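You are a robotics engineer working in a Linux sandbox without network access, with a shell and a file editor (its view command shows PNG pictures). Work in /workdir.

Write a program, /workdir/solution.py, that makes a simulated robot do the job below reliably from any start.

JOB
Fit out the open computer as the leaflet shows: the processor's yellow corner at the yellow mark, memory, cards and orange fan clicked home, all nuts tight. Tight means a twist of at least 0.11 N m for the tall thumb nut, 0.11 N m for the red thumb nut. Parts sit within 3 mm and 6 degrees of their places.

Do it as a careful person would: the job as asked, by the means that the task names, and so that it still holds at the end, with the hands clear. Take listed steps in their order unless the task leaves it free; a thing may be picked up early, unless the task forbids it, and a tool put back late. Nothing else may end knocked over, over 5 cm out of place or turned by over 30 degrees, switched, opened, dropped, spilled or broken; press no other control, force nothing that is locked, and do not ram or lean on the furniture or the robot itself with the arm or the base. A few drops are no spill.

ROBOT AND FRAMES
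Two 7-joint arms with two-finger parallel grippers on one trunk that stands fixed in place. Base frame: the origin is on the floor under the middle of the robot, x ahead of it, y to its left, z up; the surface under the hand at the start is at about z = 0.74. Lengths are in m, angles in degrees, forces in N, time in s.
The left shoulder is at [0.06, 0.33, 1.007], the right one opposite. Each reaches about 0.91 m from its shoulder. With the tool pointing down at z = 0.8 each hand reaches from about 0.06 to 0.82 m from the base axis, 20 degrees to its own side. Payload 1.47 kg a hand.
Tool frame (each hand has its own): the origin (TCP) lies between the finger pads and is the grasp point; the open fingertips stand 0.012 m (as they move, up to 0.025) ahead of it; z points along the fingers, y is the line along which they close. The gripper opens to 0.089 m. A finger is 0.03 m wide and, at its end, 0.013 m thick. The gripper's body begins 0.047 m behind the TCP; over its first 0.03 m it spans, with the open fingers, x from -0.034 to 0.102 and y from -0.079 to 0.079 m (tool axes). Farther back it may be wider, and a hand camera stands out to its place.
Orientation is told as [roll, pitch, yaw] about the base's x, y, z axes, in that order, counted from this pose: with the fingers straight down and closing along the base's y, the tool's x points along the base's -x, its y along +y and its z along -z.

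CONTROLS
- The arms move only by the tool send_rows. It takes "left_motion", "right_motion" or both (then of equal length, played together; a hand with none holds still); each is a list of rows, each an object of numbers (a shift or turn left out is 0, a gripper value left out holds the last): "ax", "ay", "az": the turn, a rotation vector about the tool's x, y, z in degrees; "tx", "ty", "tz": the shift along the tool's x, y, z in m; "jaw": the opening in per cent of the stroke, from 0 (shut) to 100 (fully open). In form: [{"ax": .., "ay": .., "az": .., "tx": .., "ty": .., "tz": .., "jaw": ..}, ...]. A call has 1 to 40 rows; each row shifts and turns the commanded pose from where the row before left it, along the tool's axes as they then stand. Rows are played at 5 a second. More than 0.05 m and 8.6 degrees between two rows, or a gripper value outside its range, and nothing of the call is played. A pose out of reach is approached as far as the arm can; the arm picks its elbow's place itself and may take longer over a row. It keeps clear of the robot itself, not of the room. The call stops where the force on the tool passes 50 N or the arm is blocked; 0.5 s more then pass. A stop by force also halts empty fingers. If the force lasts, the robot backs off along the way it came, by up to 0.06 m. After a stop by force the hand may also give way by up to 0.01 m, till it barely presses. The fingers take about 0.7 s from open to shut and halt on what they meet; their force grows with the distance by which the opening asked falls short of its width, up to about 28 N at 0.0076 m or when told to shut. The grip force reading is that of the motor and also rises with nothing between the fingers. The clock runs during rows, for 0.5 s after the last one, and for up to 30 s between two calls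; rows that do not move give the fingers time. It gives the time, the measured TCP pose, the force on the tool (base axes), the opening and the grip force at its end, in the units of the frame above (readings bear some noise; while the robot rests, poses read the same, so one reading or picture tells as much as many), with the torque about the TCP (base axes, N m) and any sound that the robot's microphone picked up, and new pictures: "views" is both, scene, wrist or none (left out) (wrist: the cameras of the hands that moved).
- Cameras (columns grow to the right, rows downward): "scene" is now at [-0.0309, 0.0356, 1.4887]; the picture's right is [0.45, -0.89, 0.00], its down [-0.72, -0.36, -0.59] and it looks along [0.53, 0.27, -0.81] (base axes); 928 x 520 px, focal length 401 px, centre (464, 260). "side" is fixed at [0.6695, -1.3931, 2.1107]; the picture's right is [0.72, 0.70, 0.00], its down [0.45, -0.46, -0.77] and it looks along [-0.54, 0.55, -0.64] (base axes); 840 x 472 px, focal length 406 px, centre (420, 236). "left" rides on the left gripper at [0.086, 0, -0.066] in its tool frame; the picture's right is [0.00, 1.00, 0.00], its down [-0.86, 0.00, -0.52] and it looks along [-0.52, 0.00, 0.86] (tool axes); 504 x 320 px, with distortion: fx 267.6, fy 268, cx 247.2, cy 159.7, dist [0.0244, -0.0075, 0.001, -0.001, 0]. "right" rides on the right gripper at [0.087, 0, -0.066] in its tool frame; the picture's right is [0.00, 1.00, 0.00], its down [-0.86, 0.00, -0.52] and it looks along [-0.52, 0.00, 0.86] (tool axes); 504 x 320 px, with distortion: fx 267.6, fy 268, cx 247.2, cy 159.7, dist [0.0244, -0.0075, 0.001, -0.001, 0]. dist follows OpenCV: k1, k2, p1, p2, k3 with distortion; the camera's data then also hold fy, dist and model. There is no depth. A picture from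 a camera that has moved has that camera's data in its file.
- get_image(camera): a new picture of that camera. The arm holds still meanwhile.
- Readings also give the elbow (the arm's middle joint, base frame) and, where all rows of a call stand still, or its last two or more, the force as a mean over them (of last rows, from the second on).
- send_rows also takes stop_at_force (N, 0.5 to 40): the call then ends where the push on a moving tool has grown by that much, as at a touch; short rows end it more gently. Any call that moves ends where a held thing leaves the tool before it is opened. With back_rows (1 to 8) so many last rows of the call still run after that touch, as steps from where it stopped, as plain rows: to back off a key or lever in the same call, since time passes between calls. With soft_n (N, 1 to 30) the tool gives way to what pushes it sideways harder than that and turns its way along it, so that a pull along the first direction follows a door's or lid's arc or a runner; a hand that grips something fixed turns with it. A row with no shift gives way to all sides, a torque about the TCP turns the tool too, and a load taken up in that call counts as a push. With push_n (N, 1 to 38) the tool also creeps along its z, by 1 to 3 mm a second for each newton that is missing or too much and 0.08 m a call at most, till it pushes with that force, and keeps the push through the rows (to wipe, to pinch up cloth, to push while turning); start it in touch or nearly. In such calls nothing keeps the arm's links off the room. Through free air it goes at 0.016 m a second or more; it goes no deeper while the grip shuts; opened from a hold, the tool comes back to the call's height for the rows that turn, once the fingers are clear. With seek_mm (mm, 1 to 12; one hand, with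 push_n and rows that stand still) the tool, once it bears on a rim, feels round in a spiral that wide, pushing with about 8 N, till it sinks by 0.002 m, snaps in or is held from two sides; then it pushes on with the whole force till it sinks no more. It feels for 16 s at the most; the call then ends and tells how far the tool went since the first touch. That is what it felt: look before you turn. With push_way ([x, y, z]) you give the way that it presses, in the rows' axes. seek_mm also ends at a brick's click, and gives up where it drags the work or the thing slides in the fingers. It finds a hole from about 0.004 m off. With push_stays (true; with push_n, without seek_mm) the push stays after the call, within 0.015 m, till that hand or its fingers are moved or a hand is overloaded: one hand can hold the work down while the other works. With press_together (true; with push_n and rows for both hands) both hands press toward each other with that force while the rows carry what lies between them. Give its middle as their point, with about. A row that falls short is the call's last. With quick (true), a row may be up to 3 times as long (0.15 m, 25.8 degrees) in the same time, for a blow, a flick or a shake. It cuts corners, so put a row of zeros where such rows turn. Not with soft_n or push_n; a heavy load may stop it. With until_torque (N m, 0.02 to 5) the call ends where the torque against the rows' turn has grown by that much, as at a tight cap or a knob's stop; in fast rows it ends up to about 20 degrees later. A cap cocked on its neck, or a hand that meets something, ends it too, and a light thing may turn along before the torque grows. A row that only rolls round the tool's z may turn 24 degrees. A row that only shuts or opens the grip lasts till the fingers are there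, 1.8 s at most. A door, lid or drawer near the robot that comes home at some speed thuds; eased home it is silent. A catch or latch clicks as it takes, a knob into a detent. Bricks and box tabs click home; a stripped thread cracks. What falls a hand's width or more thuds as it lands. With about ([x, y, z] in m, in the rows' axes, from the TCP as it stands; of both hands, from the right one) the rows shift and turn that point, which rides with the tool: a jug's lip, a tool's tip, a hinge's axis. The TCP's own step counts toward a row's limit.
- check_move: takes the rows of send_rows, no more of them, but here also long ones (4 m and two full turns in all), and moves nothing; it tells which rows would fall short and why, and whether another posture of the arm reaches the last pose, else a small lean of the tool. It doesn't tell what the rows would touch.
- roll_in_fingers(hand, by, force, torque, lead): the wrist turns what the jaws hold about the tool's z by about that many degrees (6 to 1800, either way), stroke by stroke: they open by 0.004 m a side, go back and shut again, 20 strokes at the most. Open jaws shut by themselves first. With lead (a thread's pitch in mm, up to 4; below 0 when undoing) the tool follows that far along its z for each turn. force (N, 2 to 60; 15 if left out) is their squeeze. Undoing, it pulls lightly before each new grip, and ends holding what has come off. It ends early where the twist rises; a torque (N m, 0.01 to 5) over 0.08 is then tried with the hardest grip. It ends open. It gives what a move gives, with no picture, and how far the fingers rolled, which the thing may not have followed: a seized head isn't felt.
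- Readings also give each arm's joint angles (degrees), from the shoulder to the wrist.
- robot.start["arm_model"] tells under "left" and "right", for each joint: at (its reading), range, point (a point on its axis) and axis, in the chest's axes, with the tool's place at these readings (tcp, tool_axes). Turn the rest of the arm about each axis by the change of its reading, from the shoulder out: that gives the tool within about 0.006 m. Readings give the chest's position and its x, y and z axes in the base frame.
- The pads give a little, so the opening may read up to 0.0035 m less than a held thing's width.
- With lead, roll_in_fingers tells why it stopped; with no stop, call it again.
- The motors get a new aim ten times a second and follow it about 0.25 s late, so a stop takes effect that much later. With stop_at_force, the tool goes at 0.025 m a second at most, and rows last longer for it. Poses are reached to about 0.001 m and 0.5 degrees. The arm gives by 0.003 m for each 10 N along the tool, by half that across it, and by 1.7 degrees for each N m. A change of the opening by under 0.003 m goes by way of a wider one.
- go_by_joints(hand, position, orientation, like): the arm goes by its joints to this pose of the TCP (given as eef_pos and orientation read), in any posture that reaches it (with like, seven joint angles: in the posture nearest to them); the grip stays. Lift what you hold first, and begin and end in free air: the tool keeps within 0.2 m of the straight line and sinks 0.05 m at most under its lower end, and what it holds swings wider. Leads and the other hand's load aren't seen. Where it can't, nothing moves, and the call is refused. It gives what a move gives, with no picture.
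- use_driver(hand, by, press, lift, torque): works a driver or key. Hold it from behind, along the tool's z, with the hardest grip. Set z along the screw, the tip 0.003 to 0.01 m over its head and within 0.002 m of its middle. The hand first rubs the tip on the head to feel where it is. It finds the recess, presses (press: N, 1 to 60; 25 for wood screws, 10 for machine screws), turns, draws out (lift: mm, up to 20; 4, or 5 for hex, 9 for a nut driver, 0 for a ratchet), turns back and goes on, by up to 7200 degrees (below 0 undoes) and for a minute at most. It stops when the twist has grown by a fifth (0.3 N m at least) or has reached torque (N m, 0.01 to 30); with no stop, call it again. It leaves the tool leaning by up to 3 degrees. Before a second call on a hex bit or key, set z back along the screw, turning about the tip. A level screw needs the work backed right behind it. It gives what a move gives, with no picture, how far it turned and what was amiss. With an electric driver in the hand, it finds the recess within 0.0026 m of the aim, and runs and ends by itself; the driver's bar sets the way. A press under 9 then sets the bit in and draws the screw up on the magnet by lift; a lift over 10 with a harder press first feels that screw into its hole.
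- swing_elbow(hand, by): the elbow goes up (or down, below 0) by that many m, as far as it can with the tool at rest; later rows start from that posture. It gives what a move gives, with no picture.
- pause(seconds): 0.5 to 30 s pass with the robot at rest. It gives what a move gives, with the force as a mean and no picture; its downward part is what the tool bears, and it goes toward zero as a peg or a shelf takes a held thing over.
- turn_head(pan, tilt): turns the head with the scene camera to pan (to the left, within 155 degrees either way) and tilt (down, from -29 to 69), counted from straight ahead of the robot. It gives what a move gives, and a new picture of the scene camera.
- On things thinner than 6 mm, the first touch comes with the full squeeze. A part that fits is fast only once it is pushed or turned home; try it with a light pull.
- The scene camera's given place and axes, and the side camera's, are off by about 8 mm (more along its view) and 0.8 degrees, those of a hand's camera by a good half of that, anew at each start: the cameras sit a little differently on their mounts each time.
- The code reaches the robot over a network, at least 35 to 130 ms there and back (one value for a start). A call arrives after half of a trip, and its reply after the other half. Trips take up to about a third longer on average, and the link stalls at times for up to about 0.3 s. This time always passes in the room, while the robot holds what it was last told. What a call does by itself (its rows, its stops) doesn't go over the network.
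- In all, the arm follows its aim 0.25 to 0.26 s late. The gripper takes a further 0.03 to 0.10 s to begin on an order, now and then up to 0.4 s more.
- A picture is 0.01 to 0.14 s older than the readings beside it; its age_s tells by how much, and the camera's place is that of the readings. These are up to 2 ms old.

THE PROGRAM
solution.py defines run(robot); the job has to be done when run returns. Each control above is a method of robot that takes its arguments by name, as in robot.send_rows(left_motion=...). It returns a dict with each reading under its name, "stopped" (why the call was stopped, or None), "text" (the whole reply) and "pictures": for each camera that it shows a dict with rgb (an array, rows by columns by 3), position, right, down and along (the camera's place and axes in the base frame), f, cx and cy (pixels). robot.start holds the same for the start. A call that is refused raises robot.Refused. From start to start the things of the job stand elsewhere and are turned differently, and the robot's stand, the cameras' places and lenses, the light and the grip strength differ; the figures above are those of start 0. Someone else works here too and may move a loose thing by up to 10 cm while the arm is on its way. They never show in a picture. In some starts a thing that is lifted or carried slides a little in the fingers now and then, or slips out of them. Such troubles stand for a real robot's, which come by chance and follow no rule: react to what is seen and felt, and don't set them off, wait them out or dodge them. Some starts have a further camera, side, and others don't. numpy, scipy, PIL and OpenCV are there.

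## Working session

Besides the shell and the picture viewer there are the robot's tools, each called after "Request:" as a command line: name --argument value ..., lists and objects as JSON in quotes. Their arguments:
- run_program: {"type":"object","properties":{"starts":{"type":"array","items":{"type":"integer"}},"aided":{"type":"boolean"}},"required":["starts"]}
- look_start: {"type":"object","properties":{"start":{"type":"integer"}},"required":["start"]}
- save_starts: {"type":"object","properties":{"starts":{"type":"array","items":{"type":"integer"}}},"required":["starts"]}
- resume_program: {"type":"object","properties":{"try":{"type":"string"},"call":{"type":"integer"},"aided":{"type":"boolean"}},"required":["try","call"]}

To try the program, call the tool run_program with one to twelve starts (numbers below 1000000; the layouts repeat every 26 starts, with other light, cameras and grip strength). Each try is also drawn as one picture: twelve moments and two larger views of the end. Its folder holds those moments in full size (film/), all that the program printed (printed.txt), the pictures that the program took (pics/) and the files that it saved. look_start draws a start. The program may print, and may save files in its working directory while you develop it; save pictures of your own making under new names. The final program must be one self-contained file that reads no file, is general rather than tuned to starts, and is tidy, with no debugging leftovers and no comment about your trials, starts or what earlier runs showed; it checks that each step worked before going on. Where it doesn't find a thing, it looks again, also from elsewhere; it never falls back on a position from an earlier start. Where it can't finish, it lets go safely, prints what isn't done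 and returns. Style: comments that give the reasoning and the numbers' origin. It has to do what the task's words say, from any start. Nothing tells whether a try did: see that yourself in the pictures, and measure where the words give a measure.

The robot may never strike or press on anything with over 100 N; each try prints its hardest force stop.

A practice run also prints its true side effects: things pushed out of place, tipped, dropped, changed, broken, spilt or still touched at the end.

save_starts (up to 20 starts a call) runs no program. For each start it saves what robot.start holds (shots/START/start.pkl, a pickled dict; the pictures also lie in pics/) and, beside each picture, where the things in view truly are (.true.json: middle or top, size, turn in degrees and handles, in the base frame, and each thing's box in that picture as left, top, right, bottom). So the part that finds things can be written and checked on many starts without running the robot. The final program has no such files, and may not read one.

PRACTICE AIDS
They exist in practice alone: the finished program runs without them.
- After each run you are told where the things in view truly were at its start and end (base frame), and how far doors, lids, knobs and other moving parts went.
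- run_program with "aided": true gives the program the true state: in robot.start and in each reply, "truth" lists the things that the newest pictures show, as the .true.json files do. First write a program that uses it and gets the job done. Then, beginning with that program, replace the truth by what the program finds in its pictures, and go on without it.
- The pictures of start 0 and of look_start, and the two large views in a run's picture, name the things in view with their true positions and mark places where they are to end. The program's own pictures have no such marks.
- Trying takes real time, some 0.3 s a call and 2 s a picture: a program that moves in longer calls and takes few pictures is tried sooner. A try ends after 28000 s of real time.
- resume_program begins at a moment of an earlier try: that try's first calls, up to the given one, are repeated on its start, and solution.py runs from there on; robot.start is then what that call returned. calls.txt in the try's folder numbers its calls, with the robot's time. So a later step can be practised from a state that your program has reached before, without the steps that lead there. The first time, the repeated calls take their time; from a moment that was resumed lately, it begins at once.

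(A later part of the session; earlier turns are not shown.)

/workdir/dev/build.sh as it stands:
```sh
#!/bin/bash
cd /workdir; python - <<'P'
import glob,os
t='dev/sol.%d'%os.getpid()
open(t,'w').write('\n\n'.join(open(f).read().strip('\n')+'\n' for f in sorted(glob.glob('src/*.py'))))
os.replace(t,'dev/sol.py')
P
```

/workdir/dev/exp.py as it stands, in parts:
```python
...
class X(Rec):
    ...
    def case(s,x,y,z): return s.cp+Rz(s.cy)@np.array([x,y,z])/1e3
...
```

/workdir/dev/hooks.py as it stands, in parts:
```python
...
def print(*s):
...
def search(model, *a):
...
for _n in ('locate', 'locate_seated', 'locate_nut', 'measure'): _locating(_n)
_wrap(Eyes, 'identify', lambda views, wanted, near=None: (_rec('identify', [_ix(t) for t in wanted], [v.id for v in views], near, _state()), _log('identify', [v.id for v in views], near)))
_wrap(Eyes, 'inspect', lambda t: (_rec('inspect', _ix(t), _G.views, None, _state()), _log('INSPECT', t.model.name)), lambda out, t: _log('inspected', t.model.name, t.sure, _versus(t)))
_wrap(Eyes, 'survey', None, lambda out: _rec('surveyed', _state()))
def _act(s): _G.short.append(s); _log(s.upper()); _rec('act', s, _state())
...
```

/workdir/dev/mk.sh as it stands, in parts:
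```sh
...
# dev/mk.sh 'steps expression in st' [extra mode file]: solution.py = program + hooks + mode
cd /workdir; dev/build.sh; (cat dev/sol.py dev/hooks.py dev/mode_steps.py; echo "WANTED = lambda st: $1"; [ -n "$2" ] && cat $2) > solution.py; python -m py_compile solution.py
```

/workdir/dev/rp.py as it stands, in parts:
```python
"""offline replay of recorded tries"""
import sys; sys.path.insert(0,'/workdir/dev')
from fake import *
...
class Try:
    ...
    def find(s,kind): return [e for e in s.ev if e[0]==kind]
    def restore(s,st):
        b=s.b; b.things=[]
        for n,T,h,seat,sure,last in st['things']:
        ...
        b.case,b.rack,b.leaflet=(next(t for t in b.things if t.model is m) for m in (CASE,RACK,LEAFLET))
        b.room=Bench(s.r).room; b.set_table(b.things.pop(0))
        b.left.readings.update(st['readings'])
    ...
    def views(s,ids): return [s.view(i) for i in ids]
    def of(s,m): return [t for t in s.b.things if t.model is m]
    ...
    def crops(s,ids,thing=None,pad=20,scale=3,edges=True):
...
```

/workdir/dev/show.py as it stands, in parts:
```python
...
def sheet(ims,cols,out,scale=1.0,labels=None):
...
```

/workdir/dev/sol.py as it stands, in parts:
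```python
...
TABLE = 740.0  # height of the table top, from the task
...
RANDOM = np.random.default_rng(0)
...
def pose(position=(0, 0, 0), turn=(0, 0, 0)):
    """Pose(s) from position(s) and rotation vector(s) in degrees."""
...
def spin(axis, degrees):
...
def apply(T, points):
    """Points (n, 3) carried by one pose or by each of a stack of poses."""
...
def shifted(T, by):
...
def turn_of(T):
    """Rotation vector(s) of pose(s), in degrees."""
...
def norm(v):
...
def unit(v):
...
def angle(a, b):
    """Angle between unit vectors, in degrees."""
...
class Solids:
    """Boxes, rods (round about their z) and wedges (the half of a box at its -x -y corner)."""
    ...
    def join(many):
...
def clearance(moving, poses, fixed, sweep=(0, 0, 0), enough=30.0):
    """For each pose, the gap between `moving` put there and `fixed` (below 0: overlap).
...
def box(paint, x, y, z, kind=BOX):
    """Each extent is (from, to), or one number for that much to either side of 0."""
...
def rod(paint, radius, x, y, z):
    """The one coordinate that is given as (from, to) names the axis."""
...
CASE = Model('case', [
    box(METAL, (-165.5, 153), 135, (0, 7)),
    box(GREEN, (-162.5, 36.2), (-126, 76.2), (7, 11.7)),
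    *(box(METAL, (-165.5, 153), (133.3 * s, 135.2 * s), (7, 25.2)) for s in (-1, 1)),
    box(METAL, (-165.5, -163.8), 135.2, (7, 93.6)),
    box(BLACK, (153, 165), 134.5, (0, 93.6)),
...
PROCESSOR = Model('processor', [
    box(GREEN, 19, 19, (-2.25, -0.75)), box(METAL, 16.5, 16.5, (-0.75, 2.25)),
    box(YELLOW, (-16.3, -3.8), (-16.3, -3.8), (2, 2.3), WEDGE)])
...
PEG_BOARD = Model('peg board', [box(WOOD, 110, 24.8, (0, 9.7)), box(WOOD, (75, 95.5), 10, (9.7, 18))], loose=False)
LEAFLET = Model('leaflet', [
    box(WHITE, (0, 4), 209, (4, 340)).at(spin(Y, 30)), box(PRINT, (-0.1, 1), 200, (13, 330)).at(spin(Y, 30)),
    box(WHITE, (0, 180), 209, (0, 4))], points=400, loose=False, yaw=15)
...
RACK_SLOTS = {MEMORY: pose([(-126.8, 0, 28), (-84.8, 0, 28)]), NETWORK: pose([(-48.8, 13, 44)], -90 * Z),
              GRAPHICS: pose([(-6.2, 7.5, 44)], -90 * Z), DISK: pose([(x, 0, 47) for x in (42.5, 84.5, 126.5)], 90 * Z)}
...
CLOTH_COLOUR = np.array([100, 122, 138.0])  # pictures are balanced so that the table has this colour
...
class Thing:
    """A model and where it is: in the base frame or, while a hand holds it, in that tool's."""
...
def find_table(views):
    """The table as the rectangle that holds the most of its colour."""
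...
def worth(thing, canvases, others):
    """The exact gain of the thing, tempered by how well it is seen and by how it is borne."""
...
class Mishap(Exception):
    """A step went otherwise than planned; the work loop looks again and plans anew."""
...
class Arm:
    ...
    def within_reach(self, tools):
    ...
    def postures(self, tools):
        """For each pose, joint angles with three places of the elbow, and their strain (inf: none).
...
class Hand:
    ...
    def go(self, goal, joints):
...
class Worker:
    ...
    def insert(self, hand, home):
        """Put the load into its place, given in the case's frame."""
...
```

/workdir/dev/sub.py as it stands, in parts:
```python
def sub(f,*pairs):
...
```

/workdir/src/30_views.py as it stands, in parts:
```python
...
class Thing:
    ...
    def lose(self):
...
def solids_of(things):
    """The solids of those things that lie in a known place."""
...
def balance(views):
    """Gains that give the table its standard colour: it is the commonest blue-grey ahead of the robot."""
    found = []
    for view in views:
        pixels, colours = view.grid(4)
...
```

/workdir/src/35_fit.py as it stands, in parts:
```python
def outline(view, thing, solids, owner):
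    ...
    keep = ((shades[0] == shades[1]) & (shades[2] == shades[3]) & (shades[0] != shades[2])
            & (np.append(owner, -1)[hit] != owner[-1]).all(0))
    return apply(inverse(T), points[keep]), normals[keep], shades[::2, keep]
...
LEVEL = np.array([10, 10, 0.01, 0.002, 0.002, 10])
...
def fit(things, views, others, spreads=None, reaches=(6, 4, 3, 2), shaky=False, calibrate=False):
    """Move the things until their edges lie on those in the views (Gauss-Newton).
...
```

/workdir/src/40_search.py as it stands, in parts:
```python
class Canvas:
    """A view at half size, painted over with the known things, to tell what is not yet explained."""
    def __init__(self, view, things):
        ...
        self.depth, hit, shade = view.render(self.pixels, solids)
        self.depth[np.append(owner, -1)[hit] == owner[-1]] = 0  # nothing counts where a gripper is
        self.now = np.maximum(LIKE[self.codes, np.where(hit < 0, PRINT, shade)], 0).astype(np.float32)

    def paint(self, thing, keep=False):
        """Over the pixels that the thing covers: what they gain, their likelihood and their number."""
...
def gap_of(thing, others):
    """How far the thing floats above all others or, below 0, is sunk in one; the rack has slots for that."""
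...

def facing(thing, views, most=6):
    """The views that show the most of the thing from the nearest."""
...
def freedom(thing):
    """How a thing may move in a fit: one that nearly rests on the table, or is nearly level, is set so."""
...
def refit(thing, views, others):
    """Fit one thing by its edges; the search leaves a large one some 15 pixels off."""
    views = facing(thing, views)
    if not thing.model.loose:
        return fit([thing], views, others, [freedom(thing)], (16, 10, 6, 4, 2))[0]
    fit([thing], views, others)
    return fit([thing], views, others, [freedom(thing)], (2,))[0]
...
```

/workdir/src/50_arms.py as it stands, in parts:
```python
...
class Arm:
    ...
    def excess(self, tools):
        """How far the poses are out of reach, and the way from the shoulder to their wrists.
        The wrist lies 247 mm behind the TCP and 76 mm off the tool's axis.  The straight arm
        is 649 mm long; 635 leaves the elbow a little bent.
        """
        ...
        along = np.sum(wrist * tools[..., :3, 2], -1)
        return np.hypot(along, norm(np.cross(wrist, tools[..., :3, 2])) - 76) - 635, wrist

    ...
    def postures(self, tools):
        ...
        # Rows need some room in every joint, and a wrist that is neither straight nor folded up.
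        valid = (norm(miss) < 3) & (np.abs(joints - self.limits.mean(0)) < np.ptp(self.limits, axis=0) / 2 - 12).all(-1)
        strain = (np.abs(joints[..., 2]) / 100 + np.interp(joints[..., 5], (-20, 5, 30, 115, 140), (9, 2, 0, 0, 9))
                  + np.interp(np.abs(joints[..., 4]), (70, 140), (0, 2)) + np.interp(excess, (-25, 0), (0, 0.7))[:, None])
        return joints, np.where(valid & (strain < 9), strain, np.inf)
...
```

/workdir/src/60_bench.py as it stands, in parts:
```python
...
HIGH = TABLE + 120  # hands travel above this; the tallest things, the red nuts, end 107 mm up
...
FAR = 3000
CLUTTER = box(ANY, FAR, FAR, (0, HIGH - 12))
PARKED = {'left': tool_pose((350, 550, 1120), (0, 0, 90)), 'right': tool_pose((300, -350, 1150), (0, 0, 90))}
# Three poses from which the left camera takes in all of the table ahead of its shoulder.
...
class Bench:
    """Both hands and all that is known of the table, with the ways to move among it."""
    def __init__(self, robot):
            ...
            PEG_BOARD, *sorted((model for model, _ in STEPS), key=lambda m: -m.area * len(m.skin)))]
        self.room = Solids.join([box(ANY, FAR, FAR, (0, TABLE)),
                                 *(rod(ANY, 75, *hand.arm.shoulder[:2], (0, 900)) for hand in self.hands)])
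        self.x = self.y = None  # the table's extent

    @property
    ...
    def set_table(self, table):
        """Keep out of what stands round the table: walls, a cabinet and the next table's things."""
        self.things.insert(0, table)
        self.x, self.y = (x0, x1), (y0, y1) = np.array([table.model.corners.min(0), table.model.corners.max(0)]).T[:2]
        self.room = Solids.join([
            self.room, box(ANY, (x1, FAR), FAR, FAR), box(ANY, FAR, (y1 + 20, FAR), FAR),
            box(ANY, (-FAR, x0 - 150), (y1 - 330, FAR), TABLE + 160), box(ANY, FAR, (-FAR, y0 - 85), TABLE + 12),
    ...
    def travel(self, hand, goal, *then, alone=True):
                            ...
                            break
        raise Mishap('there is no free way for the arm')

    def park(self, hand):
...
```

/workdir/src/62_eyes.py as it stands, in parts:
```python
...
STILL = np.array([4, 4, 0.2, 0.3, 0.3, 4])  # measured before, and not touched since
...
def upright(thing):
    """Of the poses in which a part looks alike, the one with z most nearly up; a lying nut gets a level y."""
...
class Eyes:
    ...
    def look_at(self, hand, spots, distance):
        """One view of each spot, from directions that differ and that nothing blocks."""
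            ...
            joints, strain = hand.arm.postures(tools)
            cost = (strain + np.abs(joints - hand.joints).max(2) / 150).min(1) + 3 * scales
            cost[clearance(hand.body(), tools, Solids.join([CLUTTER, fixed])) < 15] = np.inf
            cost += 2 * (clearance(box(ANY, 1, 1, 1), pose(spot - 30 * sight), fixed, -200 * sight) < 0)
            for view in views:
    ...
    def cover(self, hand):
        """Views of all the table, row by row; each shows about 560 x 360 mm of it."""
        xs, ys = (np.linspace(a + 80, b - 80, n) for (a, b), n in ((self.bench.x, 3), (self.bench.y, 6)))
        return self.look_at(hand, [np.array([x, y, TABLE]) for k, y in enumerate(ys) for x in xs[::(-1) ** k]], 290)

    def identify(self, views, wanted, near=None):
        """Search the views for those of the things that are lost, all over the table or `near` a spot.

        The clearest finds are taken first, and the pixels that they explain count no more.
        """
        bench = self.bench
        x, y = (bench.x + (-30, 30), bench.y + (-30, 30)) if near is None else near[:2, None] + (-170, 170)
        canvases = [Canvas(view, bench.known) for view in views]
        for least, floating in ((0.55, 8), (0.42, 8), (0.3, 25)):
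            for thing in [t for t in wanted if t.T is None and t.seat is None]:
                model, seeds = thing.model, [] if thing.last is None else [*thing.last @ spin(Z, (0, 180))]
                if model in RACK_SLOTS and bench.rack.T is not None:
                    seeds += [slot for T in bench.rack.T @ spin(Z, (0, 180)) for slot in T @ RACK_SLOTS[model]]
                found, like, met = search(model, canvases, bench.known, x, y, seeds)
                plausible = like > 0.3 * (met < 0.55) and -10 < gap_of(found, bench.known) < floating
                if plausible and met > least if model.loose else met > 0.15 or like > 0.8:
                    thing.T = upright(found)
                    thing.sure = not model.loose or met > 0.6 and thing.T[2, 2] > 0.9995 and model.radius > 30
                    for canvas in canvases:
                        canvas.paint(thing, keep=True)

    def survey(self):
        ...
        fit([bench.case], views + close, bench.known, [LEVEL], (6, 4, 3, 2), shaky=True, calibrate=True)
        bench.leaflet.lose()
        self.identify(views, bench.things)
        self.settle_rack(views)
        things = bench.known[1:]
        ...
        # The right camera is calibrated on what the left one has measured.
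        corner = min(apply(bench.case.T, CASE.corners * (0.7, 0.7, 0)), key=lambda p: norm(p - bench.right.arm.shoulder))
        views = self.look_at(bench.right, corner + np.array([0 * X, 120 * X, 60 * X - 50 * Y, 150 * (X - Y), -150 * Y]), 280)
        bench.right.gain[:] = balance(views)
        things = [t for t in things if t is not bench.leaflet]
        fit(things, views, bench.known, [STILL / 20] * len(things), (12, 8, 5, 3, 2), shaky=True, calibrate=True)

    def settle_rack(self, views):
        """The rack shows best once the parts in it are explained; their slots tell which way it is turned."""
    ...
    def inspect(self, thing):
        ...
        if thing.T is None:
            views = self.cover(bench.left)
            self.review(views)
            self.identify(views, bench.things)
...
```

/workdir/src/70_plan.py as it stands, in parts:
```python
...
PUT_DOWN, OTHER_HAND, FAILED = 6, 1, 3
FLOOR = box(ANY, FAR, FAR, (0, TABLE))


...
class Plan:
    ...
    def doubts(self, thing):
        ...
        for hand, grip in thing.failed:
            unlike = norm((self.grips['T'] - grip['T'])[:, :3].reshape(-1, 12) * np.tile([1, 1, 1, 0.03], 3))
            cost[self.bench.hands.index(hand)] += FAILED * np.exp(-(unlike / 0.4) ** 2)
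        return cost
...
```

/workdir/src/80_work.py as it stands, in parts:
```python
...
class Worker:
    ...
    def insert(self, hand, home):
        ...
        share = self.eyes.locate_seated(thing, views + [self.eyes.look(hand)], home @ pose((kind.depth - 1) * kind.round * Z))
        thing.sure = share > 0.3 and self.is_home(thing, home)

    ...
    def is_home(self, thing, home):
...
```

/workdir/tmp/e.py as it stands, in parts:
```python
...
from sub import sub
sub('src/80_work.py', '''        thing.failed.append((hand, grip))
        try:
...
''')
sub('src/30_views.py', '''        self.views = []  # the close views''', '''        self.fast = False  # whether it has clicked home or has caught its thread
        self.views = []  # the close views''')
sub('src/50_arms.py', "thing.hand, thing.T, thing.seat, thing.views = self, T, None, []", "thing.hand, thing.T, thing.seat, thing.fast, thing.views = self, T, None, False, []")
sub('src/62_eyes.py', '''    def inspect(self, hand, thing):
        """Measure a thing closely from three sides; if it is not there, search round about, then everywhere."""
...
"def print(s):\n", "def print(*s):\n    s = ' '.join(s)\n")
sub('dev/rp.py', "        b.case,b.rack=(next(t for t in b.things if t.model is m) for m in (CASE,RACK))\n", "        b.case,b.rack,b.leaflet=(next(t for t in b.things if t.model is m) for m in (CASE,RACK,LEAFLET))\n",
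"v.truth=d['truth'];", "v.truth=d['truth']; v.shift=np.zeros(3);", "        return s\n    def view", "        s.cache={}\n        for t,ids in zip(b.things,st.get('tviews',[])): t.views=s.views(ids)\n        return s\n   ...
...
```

View /workdir/tmp/a.png

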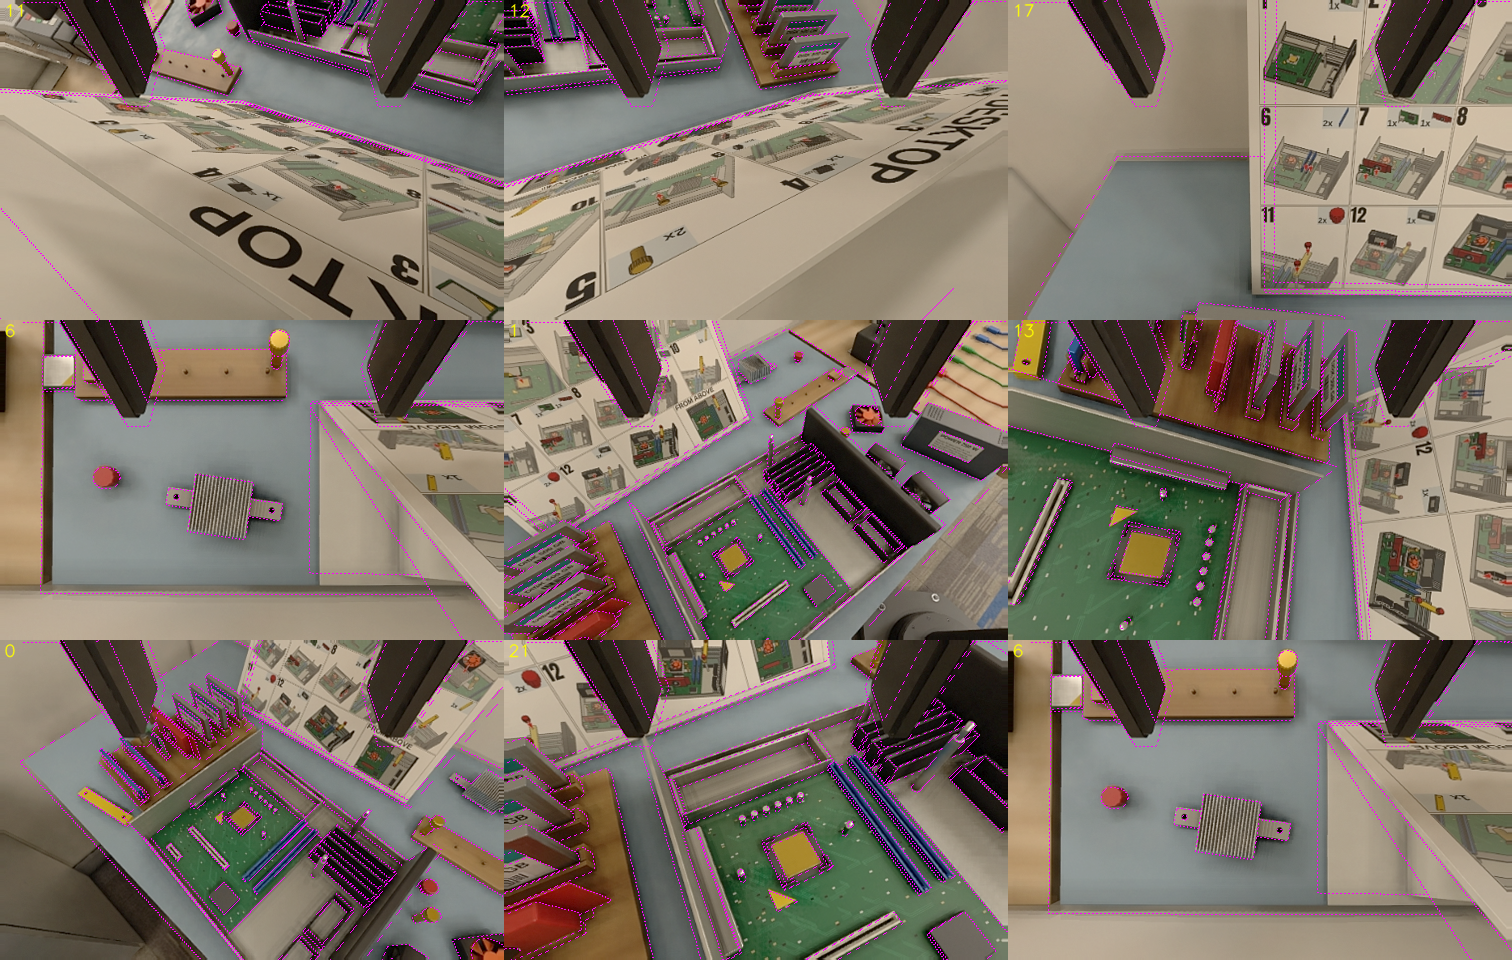

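```bash
cd /workdir && cat dev/sub.py
cat > tmp/e1.py <<'E'
import sys; sys.path.insert(0,'/workdir/dev')
from sub import sub
sub('src/35_fit.py', """            & (np.append(owner, -1)[hit] != owner[-1]).all(0))""", """            & ((np.append(owner, -1)[hit] != owner[-1]) & (shades // 2 != PRINT // 2)).all(0))""")
sub('src/50_arms.py', "is 649 mm long; 635 leaves the elbow a little bent.", "is 649 mm long; 643 leaves the elbow bent by some 15 degrees.", "- 76) - 635, wrist", "- 76) - 643, wrist",
 "valid = (norm(miss) < 3) & (np.abs(joints - self.limits.mean(0)) < np.ptp(self.limits, axis=0) / 2 - 12).all(-1)",
 "valid = ((norm(miss) < 3) & (excess[:, None] < 1)\n                 & (np.abs(joints - self.limits.mean(0)) < np.ptp(self.limits, axis=0) / 2 - 12).all(-1))",
 "np.interp(excess, (-25, 0), (0, 0.7))", "np.interp(excess, (-33, -8, 0), (0, 0.7, 1.5))")
E
python tmp/e1.py; dev/build.sh; cat > tmp/t1.py <<'E'
import sys; sys.path.insert(0,'/workdir/dev')
from rp import *
import time
for s in (312,313,316,317,318,319,322,324,325,327,328):
    t=Try(f'020_start{s}'); e=t.find('surveyed')[0]; t.restore(e[-1]); b=t.b
    T=b.leaflet.T.copy(); vs=[v for v in t.views(range(25)) if v.hand is b.left]
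    m=fit([b.leaflet],vs,b.known,[LEVEL],(16,10,6,4,2))
    t0=time.time(); tb=find_table(vs); c=tb.model.corners
    print(s,b.x,b.y,'new',c.min(0)[:2],c.max(0)[:2],'%.1fs'%(time.time()-t0),'leaf',b.leaflet.T[:2,3],'%.1f'%turn_of(b.leaflet.T)[2],np.round(m,2),'peg',t.of(PEG_BOARD)[0].T[:2,3])
E
python tmp/t1.py
```

```text
def sub(f,*pairs):
    f='/workdir/'+f; s=open(f).read()
    for a,b in zip(pairs[::2],pairs[1::2]):
        assert a in s,(f,a); s=s.replace(a,b)
    open(f,'w').write(s)
312 [290. 890.] [-66. 862.] new [290. -58.] [882. 862.] 0.8s leaf [682.43 468.61] -0.8 [  0.48 319.  ] peg [664.87  80.19]
313 [338. 930.] [-114.  798.] new [ 346. -114.] [938. 806.] 0.9s leaf [726.26 436.19] -0.1 [  0.51 375.  ] peg [719.96  49.4 ]
316 [290. 898.] [-162.  766.] new [ 298. -162.] [882. 758.] 0.9s leaf [698.55 339.49] -2.4 [  0.24 362.  ] peg [665.31 -19.92]
317 [250. 826.] [-114.  806.] new [ 242. -114.] [834. 806.] 0.8s leaf [645.32 401.68] -0.3 [  0.52 470.  ] peg [615.25  29.53]
318 [298. 874.] [-154.  750.] new [ 290. -162.] [882. 758.] 1.0s leaf [693.34 334.56] 0.1 [  0.38 402.  ] peg [667.13  -9.61]
319 [346. 922.] [-154.  750.] new [ 346. -162.] [938. 758.] 0.9s leaf [733.55 348.12] -0.5 [  0.35 496.  ] peg [714.95 -20.18]
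322 [250. 834.] [-106.  806.] new [ 242. -114.] [834. 806.] 0.9s leaf [644.2  385.57] -0.2 [  0.26 414.  ] peg [614.53  29.94]
324 [338. 946.] [-122.  814.] new [ 346. -114.] [938. 814.] 0.9s leaf [743.5  383.64] 0.2 [  0.4 333. ] peg [715.1  29.8]
325 [234. 842.] [-178.  766.] new [ 242. -162.] [834. 758.] 1.1s leaf [643.65 333.81] 0.1 [  0.39 296.  ] peg [615.36 -20.59]
327 [298. 882.] [-146.  750.] new [ 290. -162.] [882. 758.] 0.8s leaf [692.58 356.52] -1.1 [  0.46 518.  ] peg [665.4  -20.16]
328 [298. 874.] [-106.  790.] new [ 298. -114.] [890. 806.] 0.9s leaf [693.34 382.45] 0.3 [  0.39 412.  ] peg [665.29  29.53]
```

```bash
cd /workdir && cat > tmp/e1.py <<'E'
import sys; sys.path.insert(0,'/workdir/dev')
from sub import sub
sub('src/40_search.py',
"""        self.depth[np.append(owner, -1)[hit] == owner[-1]] = 0  # nothing counts where a gripper is
""", """        # Nothing counts where a gripper is, or the leaflet with its pictures of the parts.
        self.depth[(np.append(owner, -1)[hit] == owner[-1]) | (shade // 2 == PRINT // 2)] = 0
""",
"""    views = facing(thing, views)
    if not thing.model.loose:
        return fit([thing], views, others, [freedom(thing)], (16, 10, 6, 4, 2))[0]
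""", """    views = facing(thing, views, 6 if thing.model.loose else 10)
    if not thing.model.loose:
        return fit([thing], views, others, [freedom(thing)], (16, 13, 10, 6, 4, 2))[0]
""", "def facing(thing, views, most=6):", "def facing(thing, views, most):")
sub('src/60_bench.py',
"""        self.room = Solids.join([box(ANY, FAR, FAR, (0, TABLE)),
                                 *(rod(ANY, 75, *hand.arm.shoulder[:2], (0, 900)) for hand in self.hands)])
        self.x = self.y = None  # the table's extent
""", """        self.trunk = Solids.join([rod(ANY, 75, *hand.arm.shoulder[:2], (0, 900)) for hand in self.hands])
        self.room = Solids.join([FLOOR, self.trunk])
        self.x = self.y = None  # the table's extent
""",
"CLUTTER = box(ANY, FAR, FAR, (0, HIGH - 12))\n", "FLOOR, CLUTTER = (box(ANY, FAR, FAR, (0, top)) for top in (TABLE, HIGH - 12))\n",
"        self.things.insert(0, table)\n", "        self.things[:int(self.x is not None)] = [table]\n",
"            self.room, box(ANY, (x1, FAR), FAR, FAR)", "            FLOOR, self.trunk, box(ANY, (x1, FAR), FAR, FAR)",
"""        raise Mishap('there is no free way for the arm')
""", """        # The robot may have turned a joint right round; it finds its own way back, near where the tool is.
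        above = hand.arm.within_reach(shifted(hand.aim, 60 * Z + 30 * unit(hand.arm.shoulder - hand.aim[:3, 3])))
        usual = hand.arm.postures(above[None])[0][0, 0]
        if np.abs(usual - hand.joints)[:6].max() > 120:
            hand.go(above, usual)
        raise Mishap('there is no free way for the arm')
""")
sub('src/70_plan.py', "FLOOR = box(ANY, FAR, FAR, (0, TABLE))\n", "", "6, 1, 3", "6, 1, 4",
"""            unlike = norm((self.grips['T'] - grip['T'])[:, :3].reshape(-1, 12) * np.tile([1, 1, 1, 0.03], 3))
""", """            unlike = np.min([norm((self.grips['T'] - T)[:, :3].reshape(-1, 12) * np.tile([1, 1, 1, 0.03], 3))
                             for T in grip['T'] @ spin(Z, (0, 180))], 0)
""")
sub('src/62_eyes.py',
"""            cost = (strain + np.abs(joints - hand.joints).max(2) / 150).min(1) + 3 * scales
""", """            cost = (strain + np.abs(joints - hand.joints).max(2) / 150).min(1) + 3 * scales
            cost += RANDOM.random(len(cost)) / 2  # so that a second look round differs from the first
""",
'''        """Views of all the table, row by row; each shows about 560 x 360 mm of it."""
        xs, ys = (np.linspace(a + 80, b - 80, n) for (a, b), n in ((self.bench.x, 3), (self.bench.y, 6)))
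        return self.look_at(hand, [np.array([x, y, TABLE]) for k, y in enumerate(ys) for x in xs[::(-1) ** k]], 290)
''', '''        """Views of the table as far as the hand sees it, row by row; each shows about 560 x 360 mm."""
        bench = self.bench
        xs, ys = (np.linspace(a + 70, b - 80, n) for (a, b), n in ((bench.x, 3), (bench.y, 6)))
        spots = np.array([(x, y, TABLE) for k, y in enumerate(ys) for x in xs[::(-1) ** k]])
        spots = spots[(norm(spots - hand.arm.shoulder) < 1000) & (spots[:, 1] < hand.arm.shoulder[1] + 500)]
        if bench.leaflet.T is not None:
            spots = spots[clearance(box(ANY, 1, 1, 1), pose(spots), solids_of([bench.leaflet]), 300 * Z) > 0]
        return self.look_at(hand, spots, 290)
''',
'''        The clearest finds are taken first, and the pixels that they explain count no more.
        """
        bench = self.bench
        x, y = (bench.x + (-30, 30), bench.y + (-30, 30)) if near is None else near[:2, None] + (-170, 170)
        canvases = [Canvas(view, bench.known) for view in views]
        for least, floating in ((0.55, 8), (0.42, 8), (0.3, 25)):
            for thing in [t for t in wanted if t.T is None and t.seat is None]:
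                model, seeds = thing.model, [] if thing.last is None else [*thing.last @ spin(Z, (0, 180))]
                if model in RACK_SLOTS and bench.rack.T is not None:
                    seeds += [slot for T in bench.rack.T @ spin(Z, (0, 180)) for slot in T @ RACK_SLOTS[model]]
                found, like, met = search(model, canvases, bench.known, x, y, seeds)
                plausible = like > 0.3 * (met < 0.55) and -10 < gap_of(found, bench.known) < floating
                if plausible and met > least if model.loose else met > 0.15 or like > 0.8:
                    thing.T = upright(found)
                    thing.sure = not model.loose or met > 0.6 and thing.T[2, 2] > 0.9995 and model.radius > 30
                    for canvas in canvases:
                        canvas.paint(thing, keep=True)
''', '''        The clearest finds are taken first, and the pixels that they explain count no more.  Later
        rounds go through the table in bands, as a false trail in one could outweigh a faint true one.
        """
        bench = self.bench
        x, y = (bench.x + (-30, 30), bench.y + (-30, 30)) if near is None else near[:2, None] + (-170, 170)
        canvases = [Canvas(view, bench.known) for view in views]
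        for least, floating, bands in ((0.55, 8, 1), (0.45, 8, 4), (0.33, 25, 3)):
            for thing in [t for t in wanted if t.T is None and t.seat is None]:
                model, seeds = thing.model, [] if thing.last is None else [*thing.last @ spin(Z, (0, 180))]
                if model in RACK_SLOTS and bench.rack.T is not None:
                    seeds += [slot for T in bench.rack.T @ spin(Z, (0, 180)) for slot in T @ RACK_SLOTS[model]]
                finds = []
                for band in itertools.pairwise(np.linspace(*y, 1 + (bands if model.loose and near is None else 1))):
                    # The leaflet leans against the wall at the back.
                    found, like, met = search(model, canvases, bench.known, x + (300 * (model is LEAFLET), 0), band,
                                              [T for T in seeds if band[0] < T[1, 3] < band[1]])
                    plausible = like > 0.3 * (met < 0.55) and -10 < gap_of(found, bench.known) < floating
                    if plausible and met > least if model.loose else met > 0.2 or like > 0.8 and met > 0.1:
                        finds.append((met, found))
                if finds:
                    met, found = max(finds, key=lambda find: find[0])
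                    thing.T = upright(found)
                    thing.sure = not model.loose or met > 0.6 and thing.T[2, 2] > 0.9995 and model.radius > 30
                    for canvas in canvases:
                        canvas.paint(thing, keep=True)
''',
"""        bench.leaflet.lose()
        self.identify(views, bench.things)
""", """        bench.set_table(find_table(views + close))
        bench.leaflet.lose()
        self.identify(views, bench.things, patient=False)
""",
"""        corner = min(apply(bench.case.T, CASE.corners * (0.7, 0.7, 0)), key=lambda p: norm(p - bench.right.arm.shoulder))
        views = self.look_at(bench.right, corner + np.array([0 * X, 120 * X, 60 * X - 50 * Y, 150 * (X - Y), -150 * Y]), 280)
        bench.right.gain[:] = balance(views)
        things = [t for t in things if t is not bench.leaflet]
        fit(things, views, bench.known, [STILL / 20] * len(things), (12, 8, 5, 3, 2), shaky=True, calibrate=True)
""", """        corner = min(apply(bench.case.T, CASE.corners * (0.7, 0.7, 0)), key=lambda p: norm(p - bench.right.arm.shoulder))
        more = self.cover(bench.right) + self.look_at(bench.right, corner + np.array([120 * X, 0 * X]), 280)
        bench.right.gain[:] = balance(more)
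        things = [t for t in things if t is not bench.leaflet]
        fit(things, more, bench.known, [STILL / 20] * len(things), (12, 8, 5, 3, 2), shaky=True, calibrate=True)
        self.identify(views + more, bench.things)
""",
"def identify(self, views, wanted, near=None):", "def identify(self, views, wanted, near=None, patient=True):",
"(0.33, 25, 3)):", "(0.33, 25, 3))[:2 + patient]:",
"""            views = self.cover(bench.left)
""", """            views = [view for hand in bench.hands if not hand.load for view in self.cover(hand)]
""")
sub('src/30_views.py', "    found = []\n", "    found = [CLOTH_COLOUR[None]]\n")
sub('src/80_work.py', "        thing.sure = share > 0.3 and self.is_home(thing, home)", 
"""        # Two views from above cannot tell a processor that rides on its socket's rim from one that is in.
        thing.sure = share > 0.3 and self.is_home(thing, home) and thing.model is not PROCESSOR""")
sub('dev/hooks.py', "lambda views, wanted, near=None: (", "lambda views, wanted, near=None, patient=1: (")
sub('dev/rp.py', "b.room=Bench(s.r).room; b.set_table(b.things.pop(0))", "b.x=None; b.set_table(b.things.pop(0))")
E
python tmp/e1.py; dev/build.sh; cat > tmp/t1.py <<'E'
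import sys; sys.path.insert(0,'/workdir/dev')
from rp import *
import time
for s in (316,317,318,322):
    t=Try(f'020_start{s}'); e=t.find('surveyed')[0]; t.restore(e[-1]); b=t.b
    n=min(e[2] for e in t.find('inspect')); vs=t.views(range(n)); p=t.of(PROCESSOR)[0]
    t0=time.time(); t.eyes.identify(vs,b.things); print(s,n,'%.1fs'%(time.time()-t0),p.T if p.T is None else p.T[:3,3])
    t.restore(e[-1]); p=t.of(PROCESSOR)[0]; vs=[v for v in t.views(range(n)) if v.hand is b.left]
    t0=time.time(); t.eyes.identify(vs,b.things); print('  left only %.1fs'%(time.time()-t0),p.T if p.T is None else p.T[:3,3])
E
python tmp/t1.py
```

```text
316 30 25.0s None
  left only 21.7s None
317 30 17.4s [649.15 -78.71 748.82]
  left only 12.3s [649.18 -78.7  748.8 ]
318 30 23.0s [707.9  506.69 765.64]
  left only 19.1s None
322 30 17.4s [650.11 -64.04 748.06]
  left only 14.3s [649.91 -63.93 747.68]
```

```bash
cd /workdir && cat > tmp/t1.py <<'E'
import sys; sys.path.insert(0,'/workdir/dev')
from rp import *
import time
ims=[];ids=[]
for s,c in ((316,(584,-115,754)),(318,(562,-141,758))):
    t=Try(f'020_start{s}'); e=t.find('surveyed')[0]; t.restore(e[-1]); b=t.b
    vs=t.views(range(30)); p=Thing(PROCESSOR,pose(c)); f=facing(p,vs,6)
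    ims+=t.crops([v.id for v in f],p,25,3); ids+=[v.id for v in f]
    cs=[Canvas(v,b.known) for v in vs]
    for k in range(4):
        fo,like,met=search(PROCESSOR,cs,b.known,b.x+(-30,30),(b.y[0]-30,b.y[0]+210)); print(s,fo.T[:3,3],'tilt %.0f like %.2f met %.2f worth %.0f'%(angle(fo.T[:3,2],Z),like,met,worth(fo,cs,b.known)))
    for k in range(3):
        fo,like,met=search(PROCESSOR,cs,b.known,c[0]+np.array((-30,30)),c[1]+np.array((-30,30))); print('  near',fo.T[:3,3],'tilt %.0f like %.2f met %.2f worth %.0f'%(angle(fo.T[:3,2],Z),like,met,worth(fo,cs,b.known)))
p=Thing(PROCESSOR,pose((708,507,765))); f=facing(p,vs,6); ims+=t.crops([v.id for v in f],p,25,3); ids+=[v.id for v in f]
sheet(ims,6,'tmp/a.png',1,ids)
E
python tmp/t1.py
```

```text
316 [ 585.39 -110.49  742.25] tilt 0 like -0.31 met 0.37 worth 0
316 [ 584.41 -113.68  751.58] tilt 145 like -1.59 met 0.52 worth 0
316 [ 585.27 -112.26  747.72] tilt 15 like 0.08 met 0.43 worth 686
316 [ 584.58 -115.45  754.59] tilt 41 like 0.57 met 0.57 worth 22585
  near [ 584.57 -115.53  754.81] tilt 41 like 0.54 met 0.53 worth 19996
  near [ 584.57 -115.51  754.81] tilt 41 like 0.55 met 0.54 worth 20574
  near [ 584.52 -114.39  752.64] tilt 142 like -1.61 met 0.62 worth 0
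318 [ 549.27 -136.31  745.62] tilt 8 like -1.07 met 0.50 worth 0
318 [ 548.74 -135.3   745.85] tilt 8 like -1.12 met 0.49 worth 0
318 [ 556.73 -136.91  751.85] tilt 27 like -1.55 met 0.11 worth 0
318 [ 546.73 -136.61  745.46] tilt 8 like -1.23 met 0.43 worth 0
  near [ 558.32 -139.59  750.88] tilt 28 like -1.23 met 0.15 worth 0
  near [ 553.02 -132.14  742.29] tilt 180 like -1.67 met 0.32 worth 0
  near [ 559.02 -138.06  745.6 ] tilt 7 like -1.17 met 0.60 worth 0
```

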